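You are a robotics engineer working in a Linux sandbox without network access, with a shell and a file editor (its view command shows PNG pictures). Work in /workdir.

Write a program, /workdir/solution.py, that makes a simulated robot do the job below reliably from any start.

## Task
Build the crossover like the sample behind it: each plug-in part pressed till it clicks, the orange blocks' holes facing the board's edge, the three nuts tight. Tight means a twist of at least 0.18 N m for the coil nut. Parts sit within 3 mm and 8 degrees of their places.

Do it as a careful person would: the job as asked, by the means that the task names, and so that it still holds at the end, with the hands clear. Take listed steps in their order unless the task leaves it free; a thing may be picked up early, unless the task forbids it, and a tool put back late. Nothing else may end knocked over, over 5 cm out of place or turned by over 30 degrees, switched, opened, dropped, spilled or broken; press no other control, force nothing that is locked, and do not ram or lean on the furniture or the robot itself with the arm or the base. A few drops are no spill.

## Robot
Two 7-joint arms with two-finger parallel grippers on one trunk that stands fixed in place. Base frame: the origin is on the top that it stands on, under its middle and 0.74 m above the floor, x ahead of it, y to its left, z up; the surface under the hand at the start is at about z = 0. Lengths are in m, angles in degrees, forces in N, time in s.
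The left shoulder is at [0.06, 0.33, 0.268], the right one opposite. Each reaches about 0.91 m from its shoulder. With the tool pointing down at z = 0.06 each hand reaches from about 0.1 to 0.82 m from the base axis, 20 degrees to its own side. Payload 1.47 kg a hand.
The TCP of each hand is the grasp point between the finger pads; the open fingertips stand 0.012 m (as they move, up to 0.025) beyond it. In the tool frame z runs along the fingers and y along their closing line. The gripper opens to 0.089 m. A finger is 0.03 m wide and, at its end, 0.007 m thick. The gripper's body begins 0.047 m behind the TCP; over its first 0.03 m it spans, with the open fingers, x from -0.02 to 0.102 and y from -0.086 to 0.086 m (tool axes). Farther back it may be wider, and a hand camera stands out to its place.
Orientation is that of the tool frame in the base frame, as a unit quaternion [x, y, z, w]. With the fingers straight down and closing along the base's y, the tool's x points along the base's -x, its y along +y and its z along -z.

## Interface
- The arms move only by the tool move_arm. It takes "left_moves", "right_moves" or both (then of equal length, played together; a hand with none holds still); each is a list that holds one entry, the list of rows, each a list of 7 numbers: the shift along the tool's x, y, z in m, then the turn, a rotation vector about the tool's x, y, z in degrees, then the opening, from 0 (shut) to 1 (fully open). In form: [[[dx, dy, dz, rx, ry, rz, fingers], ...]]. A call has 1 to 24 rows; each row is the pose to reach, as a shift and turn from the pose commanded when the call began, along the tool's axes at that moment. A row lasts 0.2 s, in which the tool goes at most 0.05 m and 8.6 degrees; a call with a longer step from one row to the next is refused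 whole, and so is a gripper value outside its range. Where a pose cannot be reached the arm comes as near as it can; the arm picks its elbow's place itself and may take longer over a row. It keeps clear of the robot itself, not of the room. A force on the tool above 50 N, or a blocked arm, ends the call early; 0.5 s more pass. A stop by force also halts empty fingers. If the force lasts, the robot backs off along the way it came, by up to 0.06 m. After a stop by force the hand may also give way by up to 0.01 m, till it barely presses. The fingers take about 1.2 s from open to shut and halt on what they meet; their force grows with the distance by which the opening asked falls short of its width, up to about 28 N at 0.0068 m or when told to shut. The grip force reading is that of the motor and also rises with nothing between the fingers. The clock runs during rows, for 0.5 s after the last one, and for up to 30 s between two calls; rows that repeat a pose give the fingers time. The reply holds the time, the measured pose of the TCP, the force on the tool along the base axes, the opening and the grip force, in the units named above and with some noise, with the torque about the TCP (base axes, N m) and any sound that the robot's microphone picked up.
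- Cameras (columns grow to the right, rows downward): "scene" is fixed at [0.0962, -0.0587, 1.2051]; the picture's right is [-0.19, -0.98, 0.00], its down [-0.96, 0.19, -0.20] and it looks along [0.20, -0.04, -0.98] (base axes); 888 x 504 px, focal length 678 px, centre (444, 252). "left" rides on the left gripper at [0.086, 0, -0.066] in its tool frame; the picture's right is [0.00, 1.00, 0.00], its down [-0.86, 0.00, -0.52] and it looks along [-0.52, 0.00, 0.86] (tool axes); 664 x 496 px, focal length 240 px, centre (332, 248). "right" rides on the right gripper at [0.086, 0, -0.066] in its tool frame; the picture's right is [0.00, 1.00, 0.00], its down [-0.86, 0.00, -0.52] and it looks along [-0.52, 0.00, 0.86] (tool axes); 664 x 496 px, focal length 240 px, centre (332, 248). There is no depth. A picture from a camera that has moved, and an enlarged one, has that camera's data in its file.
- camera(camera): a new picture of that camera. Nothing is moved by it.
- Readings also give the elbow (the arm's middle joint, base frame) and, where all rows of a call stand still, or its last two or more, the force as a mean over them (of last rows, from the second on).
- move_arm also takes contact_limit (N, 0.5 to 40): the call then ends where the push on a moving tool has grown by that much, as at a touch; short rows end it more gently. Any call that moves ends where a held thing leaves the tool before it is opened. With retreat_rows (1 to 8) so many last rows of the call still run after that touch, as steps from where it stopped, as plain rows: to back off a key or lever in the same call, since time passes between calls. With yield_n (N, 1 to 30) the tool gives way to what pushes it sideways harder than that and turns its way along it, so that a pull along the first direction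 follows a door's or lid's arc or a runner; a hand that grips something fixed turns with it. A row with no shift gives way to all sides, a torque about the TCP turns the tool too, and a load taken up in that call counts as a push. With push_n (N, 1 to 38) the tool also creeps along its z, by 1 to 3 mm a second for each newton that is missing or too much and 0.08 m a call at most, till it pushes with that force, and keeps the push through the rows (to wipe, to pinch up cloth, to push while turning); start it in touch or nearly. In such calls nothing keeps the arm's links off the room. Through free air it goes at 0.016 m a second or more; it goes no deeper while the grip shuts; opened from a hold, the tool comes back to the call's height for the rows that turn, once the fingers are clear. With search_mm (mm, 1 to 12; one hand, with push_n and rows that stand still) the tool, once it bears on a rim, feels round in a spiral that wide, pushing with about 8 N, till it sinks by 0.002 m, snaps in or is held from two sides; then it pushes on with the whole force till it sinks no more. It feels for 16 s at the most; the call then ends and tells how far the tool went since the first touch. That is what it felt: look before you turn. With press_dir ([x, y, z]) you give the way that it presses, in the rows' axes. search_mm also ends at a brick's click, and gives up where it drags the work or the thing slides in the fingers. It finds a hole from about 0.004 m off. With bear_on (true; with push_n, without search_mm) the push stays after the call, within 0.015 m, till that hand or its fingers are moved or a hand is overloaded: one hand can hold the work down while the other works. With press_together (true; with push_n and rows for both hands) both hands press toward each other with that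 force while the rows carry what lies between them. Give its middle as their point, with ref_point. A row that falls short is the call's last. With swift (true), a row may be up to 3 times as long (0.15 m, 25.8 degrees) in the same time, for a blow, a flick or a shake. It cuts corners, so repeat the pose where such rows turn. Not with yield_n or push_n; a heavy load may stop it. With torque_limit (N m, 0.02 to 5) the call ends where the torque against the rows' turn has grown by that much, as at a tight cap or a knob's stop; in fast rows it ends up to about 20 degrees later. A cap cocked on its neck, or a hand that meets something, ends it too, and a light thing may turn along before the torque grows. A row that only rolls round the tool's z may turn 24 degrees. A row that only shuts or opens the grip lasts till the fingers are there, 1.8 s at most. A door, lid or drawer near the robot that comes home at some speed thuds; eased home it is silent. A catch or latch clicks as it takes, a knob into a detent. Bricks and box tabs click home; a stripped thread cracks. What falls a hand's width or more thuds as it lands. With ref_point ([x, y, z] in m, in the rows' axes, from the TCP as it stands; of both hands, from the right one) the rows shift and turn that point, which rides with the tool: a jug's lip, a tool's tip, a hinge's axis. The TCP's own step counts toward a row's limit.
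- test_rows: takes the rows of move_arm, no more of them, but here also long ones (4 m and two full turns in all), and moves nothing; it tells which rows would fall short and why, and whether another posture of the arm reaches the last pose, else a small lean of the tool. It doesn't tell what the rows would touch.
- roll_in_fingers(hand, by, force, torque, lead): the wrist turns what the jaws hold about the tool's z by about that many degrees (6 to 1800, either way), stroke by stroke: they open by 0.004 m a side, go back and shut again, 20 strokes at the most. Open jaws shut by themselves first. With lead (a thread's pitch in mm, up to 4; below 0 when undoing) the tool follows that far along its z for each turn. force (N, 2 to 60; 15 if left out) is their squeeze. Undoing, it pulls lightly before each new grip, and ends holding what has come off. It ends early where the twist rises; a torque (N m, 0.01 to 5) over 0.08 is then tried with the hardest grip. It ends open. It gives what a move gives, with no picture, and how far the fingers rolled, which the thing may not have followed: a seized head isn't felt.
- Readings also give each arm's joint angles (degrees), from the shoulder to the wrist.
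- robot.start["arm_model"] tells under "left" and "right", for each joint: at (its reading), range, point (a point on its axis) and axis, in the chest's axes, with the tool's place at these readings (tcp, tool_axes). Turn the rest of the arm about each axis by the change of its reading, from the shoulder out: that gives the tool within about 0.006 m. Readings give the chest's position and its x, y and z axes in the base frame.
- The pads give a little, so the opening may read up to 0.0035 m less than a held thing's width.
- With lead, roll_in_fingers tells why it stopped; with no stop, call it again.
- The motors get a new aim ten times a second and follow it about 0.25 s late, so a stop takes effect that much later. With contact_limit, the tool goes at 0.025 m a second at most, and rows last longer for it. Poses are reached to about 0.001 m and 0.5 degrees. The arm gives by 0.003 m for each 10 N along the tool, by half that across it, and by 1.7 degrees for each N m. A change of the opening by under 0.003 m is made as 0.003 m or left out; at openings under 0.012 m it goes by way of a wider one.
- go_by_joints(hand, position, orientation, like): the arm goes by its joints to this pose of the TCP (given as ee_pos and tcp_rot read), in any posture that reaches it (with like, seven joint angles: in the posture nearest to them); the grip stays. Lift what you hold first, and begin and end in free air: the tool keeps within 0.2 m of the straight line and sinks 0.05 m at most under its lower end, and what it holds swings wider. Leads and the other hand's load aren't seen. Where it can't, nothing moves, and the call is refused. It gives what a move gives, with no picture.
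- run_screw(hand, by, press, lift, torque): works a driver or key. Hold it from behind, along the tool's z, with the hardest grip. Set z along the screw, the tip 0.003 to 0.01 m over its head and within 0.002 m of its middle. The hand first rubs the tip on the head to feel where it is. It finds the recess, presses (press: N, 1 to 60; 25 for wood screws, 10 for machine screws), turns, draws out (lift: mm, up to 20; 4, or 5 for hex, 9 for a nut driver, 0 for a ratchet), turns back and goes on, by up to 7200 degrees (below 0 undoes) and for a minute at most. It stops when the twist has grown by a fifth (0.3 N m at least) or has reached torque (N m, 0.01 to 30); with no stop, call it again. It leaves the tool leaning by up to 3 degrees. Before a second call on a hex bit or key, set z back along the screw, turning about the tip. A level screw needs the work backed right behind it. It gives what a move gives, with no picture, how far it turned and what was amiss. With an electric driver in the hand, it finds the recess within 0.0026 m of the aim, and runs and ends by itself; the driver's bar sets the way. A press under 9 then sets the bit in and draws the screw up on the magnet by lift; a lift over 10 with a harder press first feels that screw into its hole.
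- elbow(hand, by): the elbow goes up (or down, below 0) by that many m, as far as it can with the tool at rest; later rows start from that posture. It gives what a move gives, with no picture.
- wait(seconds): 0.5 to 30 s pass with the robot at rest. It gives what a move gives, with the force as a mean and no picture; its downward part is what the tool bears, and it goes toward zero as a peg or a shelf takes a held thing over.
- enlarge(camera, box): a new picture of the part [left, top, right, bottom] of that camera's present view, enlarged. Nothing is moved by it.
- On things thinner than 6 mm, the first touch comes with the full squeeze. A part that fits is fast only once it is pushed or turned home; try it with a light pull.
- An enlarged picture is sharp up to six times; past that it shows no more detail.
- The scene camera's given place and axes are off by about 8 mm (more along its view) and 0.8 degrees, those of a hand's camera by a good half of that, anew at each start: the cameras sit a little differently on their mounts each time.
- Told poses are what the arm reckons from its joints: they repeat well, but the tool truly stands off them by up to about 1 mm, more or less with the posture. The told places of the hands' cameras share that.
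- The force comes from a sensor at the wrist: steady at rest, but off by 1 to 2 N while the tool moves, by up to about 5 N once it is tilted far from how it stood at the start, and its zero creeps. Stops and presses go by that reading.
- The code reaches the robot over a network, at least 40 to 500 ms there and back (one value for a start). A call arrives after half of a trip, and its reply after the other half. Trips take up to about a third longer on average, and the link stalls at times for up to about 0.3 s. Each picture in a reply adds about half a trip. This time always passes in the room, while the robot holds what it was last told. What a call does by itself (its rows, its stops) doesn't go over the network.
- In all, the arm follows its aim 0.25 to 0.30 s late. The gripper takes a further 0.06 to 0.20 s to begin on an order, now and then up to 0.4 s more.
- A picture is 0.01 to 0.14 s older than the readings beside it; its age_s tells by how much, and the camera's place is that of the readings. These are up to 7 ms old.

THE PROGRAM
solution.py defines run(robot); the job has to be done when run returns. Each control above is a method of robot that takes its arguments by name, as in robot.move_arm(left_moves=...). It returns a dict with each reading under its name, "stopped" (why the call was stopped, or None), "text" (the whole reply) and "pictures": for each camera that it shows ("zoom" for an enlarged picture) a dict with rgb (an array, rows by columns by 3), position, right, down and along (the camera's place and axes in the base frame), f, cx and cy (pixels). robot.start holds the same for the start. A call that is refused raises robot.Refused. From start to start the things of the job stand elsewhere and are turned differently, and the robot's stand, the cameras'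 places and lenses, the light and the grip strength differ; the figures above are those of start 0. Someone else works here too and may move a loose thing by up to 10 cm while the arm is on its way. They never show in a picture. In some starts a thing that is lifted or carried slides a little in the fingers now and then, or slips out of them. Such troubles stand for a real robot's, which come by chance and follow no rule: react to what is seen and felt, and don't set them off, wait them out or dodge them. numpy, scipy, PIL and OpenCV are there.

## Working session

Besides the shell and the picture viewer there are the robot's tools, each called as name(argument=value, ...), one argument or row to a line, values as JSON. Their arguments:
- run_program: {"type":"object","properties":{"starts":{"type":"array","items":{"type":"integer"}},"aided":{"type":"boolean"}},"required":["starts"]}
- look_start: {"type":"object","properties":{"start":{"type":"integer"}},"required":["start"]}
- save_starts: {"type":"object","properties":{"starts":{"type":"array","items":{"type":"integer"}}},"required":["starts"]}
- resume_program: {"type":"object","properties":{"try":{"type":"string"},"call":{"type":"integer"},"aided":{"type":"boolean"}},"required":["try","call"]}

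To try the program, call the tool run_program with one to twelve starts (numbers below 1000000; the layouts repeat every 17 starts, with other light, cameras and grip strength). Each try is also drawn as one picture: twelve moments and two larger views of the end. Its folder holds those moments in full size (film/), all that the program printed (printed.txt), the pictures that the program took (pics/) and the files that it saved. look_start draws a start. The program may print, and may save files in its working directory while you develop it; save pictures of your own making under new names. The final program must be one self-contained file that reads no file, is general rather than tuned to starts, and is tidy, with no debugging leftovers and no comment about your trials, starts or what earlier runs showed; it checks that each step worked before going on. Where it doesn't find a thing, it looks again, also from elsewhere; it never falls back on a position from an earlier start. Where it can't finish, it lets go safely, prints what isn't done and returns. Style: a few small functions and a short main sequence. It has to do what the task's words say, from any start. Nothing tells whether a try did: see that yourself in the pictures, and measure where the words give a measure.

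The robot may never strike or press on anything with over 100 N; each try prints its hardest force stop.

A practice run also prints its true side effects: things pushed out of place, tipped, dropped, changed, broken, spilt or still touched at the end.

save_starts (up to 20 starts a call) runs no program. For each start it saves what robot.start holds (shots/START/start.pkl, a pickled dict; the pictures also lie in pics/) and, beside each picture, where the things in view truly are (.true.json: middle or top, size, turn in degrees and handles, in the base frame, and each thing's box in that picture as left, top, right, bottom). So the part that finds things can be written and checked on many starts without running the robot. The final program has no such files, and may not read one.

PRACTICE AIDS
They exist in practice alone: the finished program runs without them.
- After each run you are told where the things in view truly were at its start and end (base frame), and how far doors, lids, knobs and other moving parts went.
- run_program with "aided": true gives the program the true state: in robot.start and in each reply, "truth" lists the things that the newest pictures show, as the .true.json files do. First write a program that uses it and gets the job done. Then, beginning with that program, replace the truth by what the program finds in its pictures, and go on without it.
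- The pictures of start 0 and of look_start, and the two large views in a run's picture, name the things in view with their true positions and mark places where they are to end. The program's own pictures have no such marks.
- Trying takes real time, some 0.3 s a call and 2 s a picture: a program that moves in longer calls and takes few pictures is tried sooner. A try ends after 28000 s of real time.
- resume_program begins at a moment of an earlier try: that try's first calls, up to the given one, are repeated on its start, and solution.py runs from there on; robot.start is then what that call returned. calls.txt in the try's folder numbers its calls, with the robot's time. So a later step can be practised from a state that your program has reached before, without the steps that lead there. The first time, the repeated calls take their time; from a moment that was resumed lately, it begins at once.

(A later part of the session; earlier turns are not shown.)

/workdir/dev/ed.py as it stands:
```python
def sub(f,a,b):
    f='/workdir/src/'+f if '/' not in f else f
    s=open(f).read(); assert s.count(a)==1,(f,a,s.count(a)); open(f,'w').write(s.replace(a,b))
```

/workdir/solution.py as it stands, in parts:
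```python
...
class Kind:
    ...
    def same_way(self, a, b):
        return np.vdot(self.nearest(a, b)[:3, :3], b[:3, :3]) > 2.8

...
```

```bash
cd /workdir; cat src/e_cell.py
```

```text
# ---------------------------------------------------------------- the bench

COARSE = 4  # cells of a plan to one of the map of tall things
TALL = 290


class Cell:
    """What is known of the bench, kept up to date from the hands' pictures."""

    def __init__(self, robot):
        self.robot, self.reading = robot, robot.start
        self.random = np.random.default_rng(0)
        self.arms = [Arm(self, name) for name in ("left", "right")]
        self.active = self.board = self.sample = self.sought = None
        self.taken = self.holding = None  # the part that is being moved, and the pick that has it
        self.clicked = self.board_lost = False
        self.doubts, self.fallen = [], []  # places that want another look, and kinds to look for on the board
        self.parts, self.seats, self.sample_sightings = [], [], []
        self.seen, self.floor = np.zeros((2, *PLAN_SHAPE), bool)[:, ::COARSE, ::COARSE]
        self.grid = np.dstack([*np.indices(self.seen.shape)[::-1] * PLAN_STEP * COARSE + PLAN_CORNER[:, None, None],
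                               0 * self.seen])
        sideways = np.vstack([part for arm in self.arms for part in arm.balls(arm.joints, arm.opening)])[:, 1]
        self.walls = np.array([670, max(540, sideways.max() + 70), max(540, -sideways.min() + 70)])
        self.update_map()

    def call(self, control, **arguments):
        reply = getattr(self.robot, control)(**arguments)
        if "clock" in reply:
            self.reading = reply
        self.clicked |= "heard: snap" in reply["text"]
        if (pick := self.holding) and ("left the tool" in reply["text"] or pick.arm.opening < 7):
            self.holding, self.fallen = None, [pick.kind] * 3
            self.doubts.append(pick.arm.tool[:2, 3])
            raise Trouble(f"the {pick.kind.name} slipped out")
        return reply

    def built(self):
        """The prisms of the sample and of the board with all that is on it."""
        prisms = []
        if self.sample is not None:
            prisms += [prism(self.sample @ shift(y=(front + SAMPLE_BACK) / 2), SAMPLE_WIDTH, SAMPLE_BACK - front, top)
                       for front, top in SAMPLE_STEPS]
        if self.board is not None:
            prisms.append(prism(self.board, *BOARD_SIZE, BOARD_TOP))
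            prisms += [prism(self.board @ shift(x, y) @ turn("z", yaw), *kind.size[:2] + 6, BOARD_TOP + RIM_HEIGHT - 1)
                       for kind, x, y, yaw in SOCKETS]
            prisms += [prism(self.board @ shift(x, y), 6, 6, BOARD_TOP + kind.size[2] + STUD_OVER_COIL, 3)
                       for kind, x, y in STUDS]
            prisms += [seat.kind.obstacle(self.board @ seat.pose) for seat in self.seats if seat.filled]
        return prisms

    def update_obstacles(self):
        back, left, right = self.walls + 1000
        walls = [prism(shift(*middle), 2000, 2000, 2000) for middle in ((back, 0), (400, left), (400, -right))]
        loose = [part.kind.obstacle(part.pose) for part in self.parts if part is not self.taken]
        self.prisms = np.array(FIXTURES + self.built() + walls + loose)

    def take(self, part):
        self.taken = part
        self.update_obstacles()

    def update_map(self):
        """Whatever is wide and has never shown as table is taken to be tall."""
        modelled = gap_to_prisms(self.grid, FIXTURES + self.built()[:4]) < 25
        for part in self.parts:
            modelled |= gap_to_prisms(self.grid, [part.kind.obstacle(part.pose)]) < 8
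        ahead, step = self.grid[..., 0], PLAN_STEP * COARSE
        covered = ~self.floor & ~modelled & (self.seen & (ahead > 0) | (ahead > 450))
        tall = cv2.dilate(opened(covered, 70 / step), disc(54 / step)) & covered
        self.clearance = np.maximum(cv2.distanceTransform(1 - tall, cv2.DIST_L2, 5) * step - 10, 0)
        for x, y, _ in (part.pose[:3, 3] for part in self.parts):
            if self.mapped(self.clearance, np.array([x, y])) > 20:
                self.walls = np.maximum(self.walls, [x + 110, y + 200, 200 - y])
        self.update_obstacles()

    def mapped(self, layer, points):
        column, row = np.moveaxis(np.rint(Plan.cells(points[..., :2]) / COARSE).astype(int), -1, 0)
        return layer[row.clip(0, layer.shape[0] - 1), column.clip(0, layer.shape[1] - 1)]

    def distance(self, points):
        """From each point to the nearest obstacle."""
        tall = np.hypot(self.mapped(self.clearance, points), np.maximum(points[..., 2] - TALL, 0))
        return np.minimum(gap_to_prisms(points, self.prisms), tall)

    def gap(self, balls):
        """The narrowest gap between a set of balls and the bench; the fingers may come close to the table."""
        return (np.minimum(self.distance(balls), balls[..., 2] + 3) - balls[..., 3]).min(-1)

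    def picture(self, arm, point=None):
        """A picture with the arm at rest: the whole view, or what lies round a point, enlarged."""
        self.call("wait", seconds=0.5)
        if point is None:
            view = View(arm, self.call("camera", camera=arm.name)["pictures"][arm.name])
        else:
            lens = self.robot.start["pictures"][arm.name]
            x, y, depth = carry(inv(arm.tool @ CAMERA_MOUNT @ arm.mount), [point])[0]
            size = np.array(lens["rgb"].shape[1::-1])
            half = size * min(70 * lens["f"] / depth / size[0], 0.45)
            middle = np.clip(np.array([x, y]) * lens["f"] / depth + [lens["cx"], lens["cy"]], half, size - half)
            box = np.r_[middle - half, middle + half].astype(int).tolist()
            view = View(arm, self.call("enlarge", camera=arm.name, box=box)["pictures"]["zoom"])
        arm.trim = arm.trim @ inv(arm.tool) @ view.told @ inv(CAMERA_MOUNT)
        return view

    def observe(self, arm):
        """Takes a picture and learns from it where the table is free, and where the sample and the parts are."""
        view = self.picture(arm)
        if arm.white is None:
            balance_white(view)
        plan = Plan(view)
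        self.seen |= plan.seen[::COARSE, ::COARSE]
        self.floor |= large_patches(opened(plan.table, 5), 80 / PLAN_STEP)[::COARSE, ::COARSE]
        if len(self.sample_sightings) < 7 and (sighting := plan.link_slot()):
            self.sample_sightings.append(sighting)
            frames = np.array([frame for _, frame in self.sample_sightings])
            self.sample = levelled(np.median(frames, 0), 0)
        if self.sample is not None and self.board is not None:
            self.update_parts(plan)
        self.update_map()
        return plan

    def could_show(self, part, eye):
        """Whether a loose part could be seen there; one that is missed may have rolled under the sample's edge."""
        sight, built = np.linspace(part.pose[:3, 3] * [1, 1, 0], eye, 40), self.built()
        past_sample = sight[sight[:, 2] > SAMPLE_EDGE_HEIGHT] if part.kind is self.sought else sight
        return (gap_to_prisms(past_sample, built).min() > 0
                and gap_to_prisms(sight, built[len(SAMPLE_STEPS):]).min() > 0
                and all(norm(part.pose[:2, 3] - arm.shoulder[:2]) > 58 for arm in self.arms))

    def update_parts(self, plan):
        eye = plan.view.eye
        for part in list(self.parts):
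            footprint = plan.view.dropped(part.pose[:3, 3]) + 4 * COMPASS
            if norm(eye - part.pose[:3, 3]) < 1.3 * part.distance and plan.share(plan.table, footprint) > 0.95:
                self.parts.remove(part)
        for part in plan.parts(self.sought):
            if not self.could_show(part, eye):
                continue
            known = min(self.parts, key=lambda known: apart(known.pose, part.pose), default=None)
            if known is None or apart(known.pose, part.pose) > 0.5 * min(known.kind.size[1], part.kind.size[1]) + 6:
                self.parts.append(part)
            elif part.kind is self.sought or part.outdoes(known):
                known.kind, known.distance = part.kind, part.distance
                known.pose = part.kind.nearest(part.pose, known.pose)

    def look_at(self, point, distance, arms=None, yaws=range(0, 360, 45), tilts=(10, 25, -10, 40)):
        """Brings a hand's camera to where it sees a point, looking along one of the yaws; gives that arm, or None."""
        for tilt in tilts:
            options = []
            for arm, yaw in product(arms or self.arms, yaws):
                camera = pointing(yaw, tilt) @ CAMERA_MOUNT
                tool = shift(*point - distance * camera[:3, 2] - camera[:3, 3]) @ pointing(yaw, tilt)
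                sight = point - np.outer(np.linspace(0.2, 0.8, 9) * distance, camera[:3, 2])
                found = gap_to_prisms(sight, FIXTURES + self.built()).min() > 10 and arm.posture_for(tool, 60, 10)
                if found and twist(found[1]) < EASY_TWIST:
                    strain, joints = found
                    if gap_between(np.c_[sight, np.full(9, 10)], arm.balls(joints, 60)[0]) > 0:
                        options.append((strain + 50 * (arm is not self.active), arm, joints))
            for _, arm, joints in sorted(options, key=lambda option: option[0])[:2]:
                try:
                    arm.go(joints)
                    return arm
                except Trouble:
                    continue
        return None

    def fit_board(self, view, reaches):
        """The board's pose as one picture has it, or None if the board is not where it was."""
        likeness, shown = view.likeness("green"), view.unhidden()
        for seat in self.seats:
            if seat.filled:
                outline = view.pixels(carry(self.board @ seat.pose, seat.kind.corners))
                cv2.fillConvexPoly(shown, cv2.convexHull(np.int32(outline)), 0)
        pose, score = fit_edges(view, np.where(shown, likeness, np.nan), board_outline, self.board, ANY_WAY, reaches)
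        if score < 0.35 or abs(pose[2, 3] - BOARD_TOP) > 4 or pose[2, 2] < 0.999:
            return None
        self.board = levelled(pose, BOARD_TOP)
        self.update_obstacles()
        return pose


def find_the_board(cell, arms=None):
    """Looks over the bench till the board shows."""
    for x, y in product((270, 200, 340), (0, 180, -180)):
        if arm := cell.look_at(np.array([x, y, 0.0]), 430, arms, tilts=(25, 10)):
            if (pose := find_board(cell.observe(arm))) is not None:
                cell.board = levelled(pose, BOARD_TOP)
                return cell.update_map()
    raise Trouble("the board is nowhere to be seen")


def calibrate_on_board(cell, arm):
    """Shows the board to a hand's camera from four sides."""
    for _ in range(3):
        find_the_board(cell, [arm])
        sightings = []
        for yaw in (0, 90, 180, 270):
            if cell.look_at(cell.board[:3, 3], 230, [arm], (yaw - 20, yaw, yaw + 20), (10, 25, 0, 40)):
                plan = cell.observe(arm)
                if (pose := find_board(plan)) is not None:
                    sightings.append((plan.view, pose))
        if len(sightings) >= 3 and (board := calibrate(arm, sightings)) is not None:
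            cell.board = board
            return cell.update_map()
    raise Trouble("could not calibrate a camera")


def sweep(cell, points, distance, arms=None):
    for x, y in points:
        if arm := cell.look_at(np.array([x, y, 0.0]), distance, arms, tilts=(15, 0, -15, 30)):
            cell.observe(arm)


def survey(cell):
    """Calibrates both cameras, reads the sample and maps the bench."""
    for arm in cell.arms:
        arm.slide(shift(z=max(350 - arm.tool[2, 3], 0)) @ arm.tool, FULL_OPENING)
    for arm, side in zip(cell.arms, (1, -1)):
        calibrate_on_board(cell, arm)
        for x, y in product((500, 440), cell.board[1, 3] + side * np.array([0, 150, -150])):
            if len(cell.sample_sightings) < 3:
                sweep(cell, [(x, y)], 380, [arm])
        beside_sample = 430, cell.board[1, 3] + side * 220
        sweep(cell, [(150, side * 150), (170, side * 520), (470, side * 520), beside_sample], 380, [arm])
    slots = [slot for slot, _ in cell.sample_sightings]
    if not slots:
        raise Trouble("could not read the sample")
    cell.seats = make_seats(max(slots, key=slots.count))


def add_evidence(kind, totals, poses):
    """Adds a new picture's (evidence, pose) pairs to the totals so far; the likeliest pose comes first."""
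    floor = min((total for total, _ in totals), default=0)
    sums = [(evidence + max((total for total, old in totals if kind.same_way(old, pose)), default=floor), pose)
            for evidence, pose in poses]
    return sorted(sums, key=lambda entry: -entry[0])


def inspect(cell, part):
    """Looks at a part from nearby, from more sides if need be, till it is clear how it lies."""
    kind, totals, tried, part.distance = part.kind, [], [], np.inf
    for _ in range(4):
        diagonal = bearing(*np.array(kind.obstacle(part.pose))[[3, 2]]) + 45
        arm = None
        for distance, yaws in product((200, 290), (np.arange(0, 360, 90), np.arange(22.5, 360, 45))):
            fresh = [yaw for yaw in diagonal + yaws if all(np.cos(np.radians(yaw - old)) < 0.8 for old in tried)]
            arm = arm or cell.look_at(part.pose[:3, 3], distance, None, fresh, (0, -15, 15, 35))
        if arm is None:
            break
        tried.append(bearing(*-arm.tool[[1, 0], 0]))
        plan = cell.observe(arm)
        if part not in cell.parts or part.kind is not kind:
            raise Trouble(f"the {kind.name} is no longer there")
        poses = likely_poses(plan, cell.picture(arm, part.pose[:3, 3]), part)
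        if poses:
            totals = add_evidence(kind, totals, poses)
            best, part.pose = totals[0][0], kind.nearest(totals[0][1], part.pose)
            if all(best - total > 0.75 for total, pose in totals if not kind.same_way(pose, part.pose)):
                break
    if not totals:
        cell.parts.remove(part)
        raise Trouble(f"found no {kind.name} where one seemed to be")
    part.distance = norm(plan.view.eye - part.pose[:3, 3])
    cell.parts = [other for other in cell.parts if other is part or apart(other.pose, part.pose) > kind.size[1] / 2 + 5]


def outline_on_board(cell, kind, spot, distance):
    """The outline, as from straight above, of a part that shows loose on the board or leaning on it; or None."""
    if (arm := cell.look_at(spot, distance, tilts=(30, 15, 45, 0))) is None:
        return None
    plan = cell.observe(arm)
    for known in cell.parts + [Part(seat.kind, cell.board @ seat.pose) for seat in cell.seats if seat.filled]:
        plan.hide(carry(known.pose, known.kind.corners + 1.5 * np.sign(known.kind.corners)))
    for coil_kind, x, y in STUDS * (kind.colour in ("orange", "yellow")):
        heights = (0, coil_kind.size[2] + STUD_OVER_COIL)
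        plan.hide(carry(cell.board @ shift(x, y), list(product((-4, 4), (-4, 4), heights))))
    outlines = [plan.view.dropped(np.c_[hull, 0 * hull[:, 0]], BOARD_TOP + kind.size[1] / 2)
                for hull in plan.blobs(kind.colour, 12, 100, thinnest=1 if HUES[kind.colour][1] else 7)]
    outlines = [outline for outline in outlines
                if gap_to_prisms(np.c_[outline, 0 * outline[:, 0]], [prism(cell.board, *BOARD_SIZE, 0)]).min() < 5]
    return max(outlines, key=lambda outline: cv2.contourArea(np.float32(outline)), default=None)


def find_fallen(cell, kind):
    """Looks over the board for a part that has fallen onto it; gives its outline from nearby, or None."""
    scatter = cell.random.uniform(-40, 40, (3, 3)) * [1, 1, 0]
    for spot in carry(cell.board, [(0, 0, 0), (-90, 0, 0), (90, 0, 0)] + scatter):
        if (outline := outline_on_board(cell, kind, spot, 300)) is not None:
            spot = np.r_[cv2.minAreaRect(np.float32(outline))[0], BOARD_TOP]
            if (outline := outline_on_board(cell, kind, spot, 200)) is not None:
                return outline
    return None
```

```bash
cd /workdir; cat src/g_job.py
```

```text
# ---------------------------------------------------------------- handling a part

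NUT_TORQUE = 0.24
PATIENCE = 3  # the tries after which a seat waits for the next stage of the job
MOST_TRIES, MOST_STEPS = 16, 120


def lift(arm, opening):
    """Straight up, till the fingers are above all that stands on the table."""
    arm.slide(shift(z=max(HOVER + 30 - arm.tool[2, 3], 40)) @ arm.tool, opening)


def let_go(arm, opening):
    arm.cell.holding = None
    arm.grip(opening)
    lift(arm, opening)


def measure_held(cell, pick, held, loose_way):
    """The pose of a held part in the tool's frame, fitted along the fingers' closing line and one more direction."""
    tool = pick.arm.tool
    view = cell.picture(pick.arm, (tool @ held)[:3, 3])
    freedoms = np.array([[*tool[:3, 1], 0, 0, 0], [*loose_way, 0, 0, 0]])
    pose, score = fit_part(view, pick.kind, pick.arm.tool @ held, (5, 2.5, 1.2), freedoms)
    return inv(pick.arm.tool) @ pose if score > 0.3 else held


def hover(arm, opening, joints):
    arm.other.park()
    arm.grip(opening)
    arm.go(joints)


def seize(cell, pick, pose, leeway):
    """Lowers the open fingers round a part and shuts them."""
    arm, tool = pick.arm, pose @ pick.hold
    arm.slide(tool, pick.opening, contact_limit=6)
    if arm.tool[2, 3] > tool[2, 3] + 3:
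        lift(arm, pick.opening)
        raise Trouble(f"the fingers met something on their way to the {pick.kind.name}")
    arm.grip(0)
    if not max(pick.width - leeway, 9) < arm.opening < pick.width + leeway:
        let_go(arm, pick.opening)
        raise Trouble(f"the fingers did not get the {pick.kind.name}")
    cell.holding = pick


def pick_up(cell, part, pick):
    """Takes hold of a part, once a last look has shown that it is still there."""
    hover(pick.arm, pick.opening, pick.joints)
    pose, score = fit_part(cell.picture(pick.arm, part.pose[:3, 3]), part.kind, part.pose, (4, 2, 1.2))
    if score < 0.4 or apart(pose, part.pose) > 5:
        raise Trouble(f"the {part.kind.name} has moved")
    part.pose = pose
    seize(cell, pick, pose, 3.8)
    cell.parts.remove(part)


def set_down(cell, part, transfer, leeway=np.inf):
    """Lowers a held part onto the table and leaves it there, unless it bears too high up."""
    pick, arm = transfer.pick, transfer.pick.arm
    tool = shift(z=1) @ transfer.target @ pick.hold
    arm.go(transfer.joints)
    arm.slide(tool, 0, contact_limit=5)
    if arm.tool[2, 3] > tool[2, 3] + leeway:
        cell.doubts.append(transfer.target[:2, 3])
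        lift(arm, 0)
        raise Trouble(f"something lies where the {pick.kind.name} was to be set down")
    part.pose = transfer.target
    cell.parts.append(part)
    let_go(arm, pick.opening)


def drag_clear(cell, part):
    """Draws a part into the open, pressing lightly on its top; tells whether there was a way to."""
    for arm, joints, tool, pull in drags(cell, part):
        hover(arm, 0, joints)
        for _ in range(3):
            if not arm.slide(shift(z=4) @ tool, 0, step=8, contact_limit=6)["stopped"]:
                break
        arm.rows([np.zeros(6)] * 6, 0, push_n=10, press_dir=(-tool[2, :3]).tolist())
        if abs(arm.tool[2, 3] - tool[2, 3]) < 5:
            arm.slide(shift(*pull) @ arm.tool, 0, step=4)
        lift(arm, 0)
        return True
    return False


def pull_clear(cell, part):
    """Feels its way round a part from the open side and pulls it out; tells whether there was a way to."""
    for arm, joints, tool, opening, pull in pulls(cell, part):
        hover(arm, opening, joints)
        if not arm.slide(shift(*pull) @ tool, opening, contact_limit=6)["stopped"]:
            arm.slide(tool, opening, step=3, contact_limit=3)
            arm.grip(0)
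            arm.slide(shift(*pull + [0, 0, 1]) @ tool, 0, step=5)
        let_go(arm, opening)
        return True
    return False


def work_free(cell, part, tries):
    """Moves a part that cannot be gripped where it lies, by one means and the next time by the other."""
    first, second = (drag_clear, pull_clear) if tries % 2 else (pull_clear, drag_clear)
    if first(cell, part) or second(cell, part):
        cell.doubts.append((part.pose + cell.active.tool)[:2, 3] / 2)
        cell.parts.remove(part)


def rescue(cell, kind, outline):
    """Moves a part that has fallen onto the board back onto the table."""
    for part, transfer in islice(rescues(cell, kind, outline), 1):
        hover(transfer.pick.arm, transfer.pick.opening, transfer.pick.joints)
        seize(cell, transfer.pick, part.pose, 25)
        lift(transfer.pick.arm, 0)
        set_down(cell, part, transfer)
        cell.doubts.append(part.pose[:2, 3])


def locate_seat(cell, arm, on_board, reaches):
    """The pose of a seat, from a picture of the board round it; or None."""
    board = cell.fit_board(cell.picture(arm), reaches)
    return None if board is None else levelled(board @ on_board, (board @ on_board)[2, 3])


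def enter(cell, transfer, held):
    """Lowers a held part into its socket or onto its stud till it bears; gives its pose in the tool and its seat's."""
    arm, seat = transfer.pick.arm, transfer.seat
    on_board = inv(cell.board) @ transfer.target
    arm.go(transfer.joints)
    if (target := locate_seat(cell, arm, on_board, (8, 4, 2, 1.2))) is None:
        cell.board_lost = True
        raise Trouble("the board has moved")
    held = measure_held(cell, transfer.pick, held, (0, 0, 1))
    arm.slide(shift(z=seat.entry + 6) @ target @ inv(held), 0, contact_limit=8)
    if (closer := locate_seat(cell, arm, on_board, (2.5, 1.2))) is not None:
        target = closer
    arm.slide(shift(z=seat.entry + 3) @ target @ inv(held), 0)
    step, deep_enough = (5, 8) if seat.kind in COILS else (2, seat.entry - 2.3)
    for search, doubt in ((4, 1.5 * (seat.kind is NUT)), (6, 0), (None, 0)):
        arm.slide(shift(z=-3) @ target @ inv(held), 0, step=step, contact_limit=8)
        if cell.clicked or (arm.tool @ held)[2, 3] < target[2, 3] + deep_enough - doubt:
            return held, target
        if search:
            arm.rows([np.zeros(6)] * 3, 0, push_n=8, search_mm=search, press_dir=(-arm.tool[2, :3]).tolist())
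            target[:2, 3] = (arm.tool @ held)[:2, 3]
    lift(arm, 0)
    raise Trouble(f"the {seat.kind.name} does not go into its place")


def press(cell, arm, forces):
    """Pushes down ever harder till it clicks."""
    for force in forces:
        if not cell.clicked:
            arm.slide(shift(z=-6 - force / 3) @ arm.tool, 0, step=1.2, contact_limit=force)


def press_from_above(cell, pick, target):
    """Lets go of a part in its socket and presses on its top; takes hold of it again if that brings no click."""
    arm, opening, gripping = pick.arm, pick.width + 7, pick.arm.tool
    let_go(arm, opening)
    if not cell.clicked:
        tips = target[:3, 3] + [0, 0, pick.kind.size[2] / 2 + FINGER_HALF_WIDTH]
        arm.grip(0)
        arm.slide(shift(*tips - gripping[:3, 3]) @ gripping @ shift(z=-fingertips(0)), 0, contact_limit=8)
        arm.slide(shift(z=-FINGER_HALF_WIDTH) @ arm.tool, 0, step=2, contact_limit=8)
        press(cell, arm, (25, 35))
        lift(arm, 0)
    if not cell.clicked:
        arm.grip(opening)
        arm.slide(gripping, opening, contact_limit=8)
        arm.grip(0)
        cell.holding = pick


def click_home(cell, part, pick, target):
    """Presses a plug-in part till it clicks, or else takes it out again."""
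    press(cell, pick.arm, (22, 25 if part.kind is LINK else 31))
    if not cell.clicked and part.kind is not LINK:
        press_from_above(cell, pick, target)
    if not cell.clicked:
        lift(pick.arm, 0)
        if part.kind is LINK:  # its foot looks like its other edges: try the next one
            part.pose, pick.hold = part.pose @ turn("y", 90), turn("y", -90) @ pick.hold
        raise Trouble(f"the {part.kind.name} does not click")


def free_roll(arm):
    """How far the wrist is free to roll back and ahead."""
    rolls, reach = np.arange(0, 161, 10), []
    for way in (-1, 1):
        joints = arm.joints + np.outer(way * rolls, np.eye(7)[6])
        links, hand = arm.balls(joints, 40)
        free = (arm.cell.gap(hand[:, -len(BODY_BALLS):]) > 6) & (abs(joints[:, 6]) < 160)
        free &= gap_between(hand, links[:, :-WRIST_BALLS]) > 25
        reach.append(rolls[np.r_[free[1:], False].argmin()])
    return reach


def tighten(cell, arm, held):
    """Runs a nut down its stud, stroke by stroke, till the twist rises; tells whether it went all the way."""
    opening, turned = NUT.size[0] + 9, 0
    cell.holding = None
    arm.grip(opening)
    arm.slide(arm.tool @ shift(x=held[0, 3]), opening)
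    while turned < 2 * NUT_TURNS * 360:
        back, ahead = free_roll(arm)
        back = min(back, 150 - ahead)
        if back > 0:
            arm.rows([np.eye(6)[5] * roll for roll in np.linspace(0, -back, back // 23 + 2)[1:]], opening)
        stroke = int(max(back + ahead, 10))
        text = cell.call("roll_in_fingers", hand=arm.name, by=stroke, torque=NUT_TORQUE, lead=THREAD_PITCH)["text"]
        turned += stroke
        if "nothing" in text:
            cell.fallen = [NUT] * 3
            raise Trouble("the coil nut fell off its stud")
        if "rose to the torque" in text:
            return turned > 0.7 * NUT_TURNS * 360
    return False


def fit(cell, part, transfer):
    """Puts a held part into its seat and makes it fast."""
    pick, arm, seat = transfer.pick, transfer.pick.arm, transfer.seat
    held = inv(pick.hold)
    if arm.tool[2, 0] > -0.2:  # a low camera cannot tell how far off the part stands
        held = measure_held(cell, pick, held, np.cross(arm.tool[:3, 1], [0, 0, 1]))
    lift(arm, 0)
    held, target = enter(cell, transfer, held)
    if seat.kind not in (*COILS, NUT):
        click_home(cell, part, pick, target)
    seat.done = seat.kind is not NUT or tighten(cell, arm, held)
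    seat.filled = True
    let_go(arm, max(pick.width + 7, arm.opening))


# ---------------------------------------------------------------- the job

def find_part(cell, kind):
    """The handiest loose part of a kind; looks over the bench again if none is known."""
    spots = np.array(list(product((110, 320, 520), range(-690, 691, 230)))) + cell.random.uniform(-50, 50, (21, 2))
    for spot in sorted(spots, key=lambda spot: norm(spot - cell.active.tool[:2, 3]) * cell.random.uniform(1, 2)):
        if parts := [part for part in cell.parts if part.kind is kind]:
            cell.sought = None
            return min(parts, key=lambda part: (part.tries, apart(part.pose, cell.active.tool)))
        cell.sought = kind
        sweep(cell, [spot], 300)
    cell.fallen = [kind] * 2
    raise Trouble(f"found no {kind.name}")


def advance(cell, seat):
    """Moves a part one step towards a seat: turns it upright, hands it on by way of the table, or fits it."""
    part, cell.clicked = find_part(cell, seat.kind), False
    try:
        inspect(cell, part)
        cell.take(part)
        transfer = next_transfer(cell, part, seat) if part.tries < 4 else None
        if transfer is None:
            if seat.tries >= PATIENCE:
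                work_free(cell, part, seat.tries)
            seat.tries = max(seat.tries, PATIENCE - 1)  # first clear away what lies around it
            raise Trouble(f"found no way to bring the {seat.kind.name} to its place")
        pick_up(cell, part, transfer.pick)
        if transfer.seat:
            fit(cell, part, transfer)
        else:
            lift(transfer.pick.arm, 0)
            set_down(cell, part, transfer, 9)
        part.tries = 0
    except Trouble:
        part.tries += 1
        seat.filled = seat.done = cell.clicked  # a part that slips out over its socket may snap in
        if pick := cell.holding:
            set_down(cell, part, Transfer(pick, part.pose, pick.joints))
        raise
    finally:
        cell.take(None)


def free_hands(cell):
    """Lets go of what a hand still holds, on whatever lies below it."""
    if pick := cell.holding:
        cell.holding = None
        pick.arm.slide(shift(z=-pick.arm.tool[2, 3]) @ pick.arm.tool, 0, contact_limit=4)
        cell.doubts.append(pick.arm.tool[:2, 3])
        let_go(pick.arm, pick.opening)
    for arm in cell.arms:
        if arm.tool[2, 3] < HOVER + 20:
            lift(arm, arm.opening)


def look_again(cell):
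    """Clears up what went wrong since the last step."""
    if cell.board_lost:
        find_the_board(cell)
        cell.board_lost = False
    while cell.doubts or cell.fallen:
        if cell.doubts:
            sweep(cell, [cell.doubts.pop()], 300)
        elif (outline := find_fallen(cell, kind := cell.fallen.pop())) is not None:
            rescue(cell, kind, outline)
        else:
            cell.fallen.clear()


def urgency(cell, seat):
    stage = 2 if seat.kind is NUT else seat.kind in COILS
    nearest = min((apart(part.pose, cell.active.tool) for part in cell.parts if part.kind is seat.kind), default=2000)
    return stage + (seat.tries >= PATIENCE) + (seat.tries >= 3 * PATIENCE), seat.tries, nearest


def assemble(cell):
    """Fills the seats: plug-in parts first, then the coils, then their nuts."""
    for _ in range(MOST_STEPS):
        seats = [seat for seat in cell.seats
                 if not seat.filled and seat.tries < MOST_TRIES and (not seat.needs or seat.needs.done)]
        if not seats:
            return
        seat = min(seats, key=lambda seat: urgency(cell, seat))
        try:
            look_again(cell)
            advance(cell, seat)
        except (Trouble, cell.robot.Refused) as trouble:
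            print(f"Setback: {trouble}")
            seat.tries += 1
            free_hands(cell)


def run(robot):
    cell = Cell(robot)
    try:
        survey(cell)
        assemble(cell)
        for arm in cell.arms:
            arm.park()
    except (Trouble, robot.Refused) as trouble:
        print(f"Stopped: {trouble}")
        free_hands(cell)
    for seat in cell.seats:
        if not seat.done:
            print(f"Not done: the {seat.kind.name}")
```

```bash
cd /workdir; cat src/b_parts.py; cat dev/build.py; cat dev/ends.py
```

```text
# ---------------------------------------------------------------- the parts and their seats

HALF_TURN = turn("z", [0, 180])
ANY_TURN = turn("z", np.arange(0, 360, 30))


@dataclass(eq=False)
class Kind:
    """A kind of part. Its frame: x along its length, y through its thickness, z from foot to top."""
    name: str
    colour: str
    size: tuple
    alike: np.ndarray  # the turns that leave it as it was
    marks: tuple = ()  # print, screws or holes: (middle, size, share of ink)
    rims: tuple = ()  # a round part's circles: (radius, height above its middle)
    looks: np.ndarray = None  # the turns that leave it looking as it did, if there are more of them

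    def __post_init__(self):
        self.size = np.array(self.size, float)
        self.looks = self.alike if self.looks is None else self.looks
        if self.rims:
            circle = turn("z", np.arange(0, 360, 7.5))[:, :3, 0]
            self.corners = np.vstack([radius * circle + [0, 0, z] for radius, z in self.rims])
        else:
            bevelled = self.size / 2 - 0.6 * (1 - np.eye(3))
            self.corners = np.vstack([bevelled * signs for signs in product((-1, 1), repeat=3)])

    def extent(self, direction):
        """How far the part reaches from its middle along a direction in its own frame."""
        return (self.corners @ direction).max()

    def resting(self, x, y, turned):
        """Its pose on the table."""
        return shift(x, y, self.extent(-turned[2, :3])) @ turned

    def nearest(self, pose, old):
        """Of the poses that look like this one, that which is turned least from an old one."""
        return max(pose @ self.looks, key=lambda other: np.vdot(other[:3, :3], old[:3, :3]))

    def same_way(self, a, b):
        return np.vdot(self.nearest(a, b)[:3, :3], b[:3, :3]) > 2.8

    def round_from_above(self, pose):
        return bool(self.rims) and abs(pose[2, 2]) > 0.9

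    def flips_needed(self, pose):
        """How many quarter turns it takes to stand the part on its foot."""
        return round(1 - (pose @ self.alike)[:, 2, 2].max())

    def obstacle(self, pose):
        """The prism that holds the part."""
        level = pose[:2, np.argmin(abs(pose[2, :3]))]
        frame = shift(*pose[:3, 3]) @ turn("z", bearing(level[1], level[0]))
        reach = abs(carry(inv(frame) @ pose, self.corners)).max(0)
        rounding = reach[:2].min() if self.round_from_above(pose) else 0
        return prism(frame, 2 * reach[0], 2 * reach[1], pose[2, 3] + reach[2], rounding)


def printed(name, colour, size, text_height, text_size):
    marks = [((0, y, text_height), text_size, 0.25) for y in (-size[1] / 2, size[1] / 2)]
    return Kind(name, colour, size, HALF_TURN, marks)


def coil(name, width, height):
    return Kind(name, "coil", (width, width, height), np.r_[ANY_TURN, ANY_TURN @ turn("x", 180)],
                rims=[(width / 2, -height / 2), (width / 2, height / 2)])


BLOCK = Kind("terminal block", "orange", (24, 16, 22), turn("z", [0]),
             [((x, 2.5, 11), (3.5, 3, 0), 0.8) for x in (-6, 6)] + [((x, -8, 2.7), (4, 0, 5), 0.8) for x in (-6, 6)])
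LINK = Kind("level link", "purple", (21, 13, 21), HALF_TURN,
            looks=np.vstack([HALF_TURN @ turn("y", angle) for angle in (0, 90, 180, 270)]))
RESISTOR = printed("power resistor", "white", (48, 12, 19), 3.3, (34, 0, 3.5))
YELLOW_FILM = printed("yellow film capacitor", "yellow", (38, 18, 31), 9.7, (27, 0, 3.5))
RED_FILM = printed("red film capacitor", "red", (27, 14, 25), 6.6, (20, 0, 4.5))
CAN = Kind("round capacitor", "blue", (25, 25, 42), ANY_TURN, [((0, 0, 21), (11, 11, 0), 0.8)],
           [(11.7, -21), (12.5, -20), (12.5, 20), (11.7, 21)])
COILS = [coil("large coil", 58, 32), coil("medium coil", 48, 27), coil("small coil", 38, 22)]
NUT = Kind("coil nut", "yellow", (26, 26, 17), ANY_TURN, rims=[(8, -8.5), (12.9, -3.2), (12.9, 7.2)])
KINDS = [BLOCK, LINK, RESISTOR, YELLOW_FILM, RED_FILM, CAN, *COILS, NUT]

# The board's frame: x from IN towards +3 dB, y towards the coils, z = 0 on its top face.
BOARD_SIZE, BOARD_TOP = (299.2, 189.5), 9.6
RIM_HEIGHT, RIM_WALL, SOCKET_PLAY = 6, 2.6, 0.6
LINK_SLOTS = [(42, -68), (80, -68), (118, -68)]
SOCKETS = ([(BLOCK, x, -70, 0) for x in (-122, -70, -18)] + [(LINK, x, y, 90) for x, y in LINK_SLOTS]
           + [(RESISTOR, 112, 10, 0), (RESISTOR, 112, -28, 0), (RED_FILM, 45, -12, 0), (YELLOW_FILM, -12, -12, 0),
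              (CAN, -122, -12, 0), (CAN, -70, -12, 0)])
STUDS = list(zip(COILS, (-102, -8, 78), (55, 55, 55)))
STUD_OVER_COIL, THREAD_PITCH, NUT_TURNS = 10.3, 1.0, 6
SAMPLE_ROW_HEIGHT, SAMPLE_EDGE_HEIGHT = 55, 35  # of the blocks on the sloping sample, and of its jutting edge
SAMPLE_WIDTH, SAMPLE_BACK = 330, 235
SAMPLE_STEPS = [(-22, 75), (12, 122), (55, 172)]  # its height, from so far behind that row on


@dataclass(eq=False)
class Seat:
    """A place on the board and the part that belongs there."""
    kind: Kind
    pose: np.ndarray  # of the seated part, in the board's frame
    entry: float  # how far above that the part meets the rim or the stud
    needs: "Seat" = None
    filled: bool = False
    done: bool = False
    tries: int = 0


@dataclass(eq=False)
class Part:
    """A loose part, as it was seen from `distance` away."""
    kind: Kind
    pose: np.ndarray
    distance: float = 0
    tries: int = 0

    def outdoes(self, known):
        """Whether this sighting is better than an earlier one; the glint on a nut can pass for a resistor."""
        return self.distance < 1.1 * known.distance and not (self.kind is RESISTOR and known.kind is NUT)


def make_seats(link_slot):
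    seats = [Seat(kind, shift(x, y, kind.size[2] / 2) @ turn("z", yaw), RIM_HEIGHT)
             for kind, x, y, yaw in SOCKETS if kind is not LINK or (x, y) == link_slot]
    coils = [Seat(kind, shift(x, y, kind.size[2] / 2), kind.size[2] + STUD_OVER_COIL) for kind, x, y in STUDS]
    nuts = [Seat(NUT, seat.pose @ shift(z=(seat.kind.size[2] + NUT.size[2]) / 2), STUD_OVER_COIL, seat)
            for seat in coils]
    return seats + coils + nuts


import sys,glob
# build.py [final | extra python lines ...]
code=''.join(open(f).read().rstrip('\n')+'\n\n\n' for f in sorted(glob.glob('/workdir/src/*.py'))).rstrip('\n')+'\n'
open('/workdir/dev/main.py','w').write(code)
if sys.argv[1:2]!=['final']: code+=open('/workdir/dev/hooks.py').read()+'\n'+'\n'.join(open(a).read() if a.endswith('.py') else a for a in sys.argv[1:])+'\n'
compile(code,'s','exec');open('/workdir/solution.py','w').write(code);print(len(open('/workdir/dev/main.py').readlines()),'lines')
import sys,glob,cv2,numpy as np
ims=[]
for d in sorted(glob.glob(f'/workdir/runs/{sys.argv[1]}_start*')):
    a=cv2.imread(glob.glob(d+'/film/11_*.png')[0]); b=cv2.imread(glob.glob(d+'/film/00_*.png')[0])
    h=cv2.cvtColor(a,cv2.COLOR_BGR2HSV)
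    m=((h[...,0]>55)&(h[...,0]<92)&(h[...,1]>45)&(h[...,2]>30)).astype(np.uint8)
    m=cv2.morphologyEx(m,cv2.MORPH_CLOSE,np.ones((5,5)))
    n,l,st,ce=cv2.connectedComponentsWithStats(m)
    ch=(abs(a.astype(int)-b).max(-1)>50)
    best=max((i for i in range(1,n) if 1200<st[i,4]<20000),key=lambda i:(ch&(cv2.morphologyEx(np.uint8(l==i),cv2.MORPH_CLOSE,np.ones((21,21)))>0)).sum()/st[i,4]-norm if (norm:=abs(ce[i]-[320,200]).sum()/300) else 0)
    cx,cy=map(int,ce[best])
    a=cv2.copyMakeBorder(a,120,120,120,120,cv2.BORDER_CONSTANT)
    c=cv2.resize(a[cy+120-65:cy+120+65,cx+120-75:cx+120+75],None,fx=2.6,fy=2.6,interpolation=cv2.INTER_CUBIC)
    cv2.putText(c,d[-3:],(3,20),0,0.7,(0,255,255),2); ims.append(c)
while len(ims)%4: ims.append(ims[0]*0)
cv2.imwrite('/workdir/view/a.png',np.vstack([np.hstack(ims[i:i+4]) for i in range(0,len(ims),4)]))
```

```bash
cd /workdir/dev; python - <<'E'
from ed import sub
sub('e_cell.py','''            if all(best - total > 0.75 for total, pose in totals if not kind.same_way(pose, part.pose)):
                break
''','''            clear = all(best - total > 0.75 for total, pose in totals if not kind.same_way(pose, part.pose))
            if clear and len(tried) > part.tries:
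                break
''')
E
cd /workdir; python dev/build.py final; awk 'length>120' solution.py | wc -l; python -m pyflakes solution.py 2>&1 | head; cp solution.py bak/final053.py; cp -r src bak/src053; ls runs | tail -3; sed -n 1,140p solution.py
```

```text
1659 lines
0
python3.13: No module named pyflakes
052_start522
052_start523
052_start524
"""Assembles the loudspeaker crossover like the sample that stands behind it.

Lengths are in millimetres and angles in degrees; a pose is a 4x4 matrix in the base frame.
"""
from dataclasses import dataclass
from itertools import chain, islice, pairwise, product

import cv2
import numpy as np
from numpy.linalg import inv, norm
from scipy.optimize import least_squares
from scipy.spatial.transform import Rotation


class Trouble(Exception):
    """A step did not work out: look again and try anew."""


class Astray(Trouble):
    """An arm came to its pose in another posture than was planned."""


# ---------------------------------------------------------------- geometry

def shift(x=0.0, y=0.0, z=0.0):
    pose = np.eye(4)
    pose[:3, 3] = x, y, z
    return pose


def turn(axis, degrees):
    """The turn about a coordinate axis; an array of angles gives a stack of poses."""
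    i, j = {"x": (1, 2), "y": (2, 0), "z": (0, 1)}[axis]
    angle = np.radians(degrees)
    pose = np.zeros(np.shape(angle) + (4, 4)) + np.eye(4)
    pose[..., i, i] = pose[..., j, j] = np.cos(angle)
    pose[..., j, i], pose[..., i, j] = np.sin(angle), -np.sin(angle)
    return pose


def pose_of(position, rotation):
    pose = shift(*position)
    pose[:3, :3] = rotation.as_matrix()
    return pose


def nudge(six):
    """The pose for a shift and a rotation vector."""
    return pose_of(six[:3], Rotation.from_rotvec(six[3:], degrees=True))


def six_of(pose):
    return np.r_[pose[:3, 3], Rotation.from_matrix(pose[:3, :3]).as_rotvec(degrees=True)]


def carry(pose, points):
    return np.asarray(points, float) @ pose[..., :3, :3].swapaxes(-1, -2) + pose[..., None, :3, 3]


def bearing(y, x):
    return np.degrees(np.arctan2(y, x))


def apart(a, b):
    """The level distance between two poses."""
    return norm(a[:2, 3] - b[:2, 3])


def pointing(yaw, tilt):
    """Fingers down, then the hand leaned towards `yaw`; a positive tilt raises the camera's side."""
    return turn("z", yaw) @ turn("y", 180 + tilt)


def prism(pose, length, width, top, rounding=0.0):
    """An obstacle that stands on the table: an upright box with rounded corners."""
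    return [*pose[:2, 3], *pose[:2, 0], length / 2 - rounding, width / 2 - rounding, rounding, top]


def gap_to_prisms(points, prisms):
    x, y, cos, sin, half_x, half_y, rounding, top = np.transpose(prisms)
    dx, dy = points[..., :1] - x, points[..., 1:2] - y
    along = np.maximum(abs(dx * cos + dy * sin) - half_x, 0)
    across = np.maximum(abs(dy * cos - dx * sin) - half_y, 0)
    level = np.maximum(np.sqrt(along ** 2 + across ** 2) - rounding, 0)
    return np.sqrt((level ** 2 + np.maximum(points[..., 2:3] - top, 0) ** 2).min(-1))


def gap_between(balls, others):
    """The narrowest gap between two sets of balls (x, y, z, radius)."""
    offset = balls[..., :, None, :] - others[..., None, :, :] * [1, 1, 1, -1]
    return (norm(offset[..., :3], axis=-1) - offset[..., 3]).min((-1, -2))


def carry_balls(pose, balls):
    centres = carry(pose, balls[:, :3])
    return np.concatenate([centres, np.zeros(centres.shape[:-1] + (1,)) + balls[:, 3:]], -1)


# ---------------------------------------------------------------- the parts and their seats

HALF_TURN = turn("z", [0, 180])
ANY_TURN = turn("z", np.arange(0, 360, 30))


@dataclass(eq=False)
class Kind:
    """A kind of part. Its frame: x along its length, y through its thickness, z from foot to top."""
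    name: str
    colour: str
    size: tuple
    alike: np.ndarray  # the turns that leave it as it was
    marks: tuple = ()  # print, screws or holes: (middle, size, share of ink)
    rims: tuple = ()  # a round part's circles: (radius, height above its middle)
    looks: np.ndarray = None  # the turns that leave it looking as it did, if there are more of them

    def __post_init__(self):
        self.size = np.array(self.size, float)
        self.looks = self.alike if self.looks is None else self.looks
        if self.rims:
            circle = turn("z", np.arange(0, 360, 7.5))[:, :3, 0]
            self.corners = np.vstack([radius * circle + [0, 0, z] for radius, z in self.rims])
        else:
            bevelled = self.size / 2 - 0.6 * (1 - np.eye(3))
            self.corners = np.vstack([bevelled * signs for signs in product((-1, 1), repeat=3)])

    def extent(self, direction):
        """How far the part reaches from its middle along a direction in its own frame."""
        return (self.corners @ direction).max()

    def resting(self, x, y, turned):
        """Its pose on the table."""
        return shift(x, y, self.extent(-turned[2, :3])) @ turned

    def nearest(self, pose, old):
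        """Of the poses that look like this one, that which is turned least from an old one."""
        return max(pose @ self.looks, key=lambda other: np.vdot(other[:3, :3], old[:3, :3]))

    def same_way(self, a, b):
        return np.vdot(self.nearest(a, b)[:3, :3], b[:3, :3]) > 2.8
```

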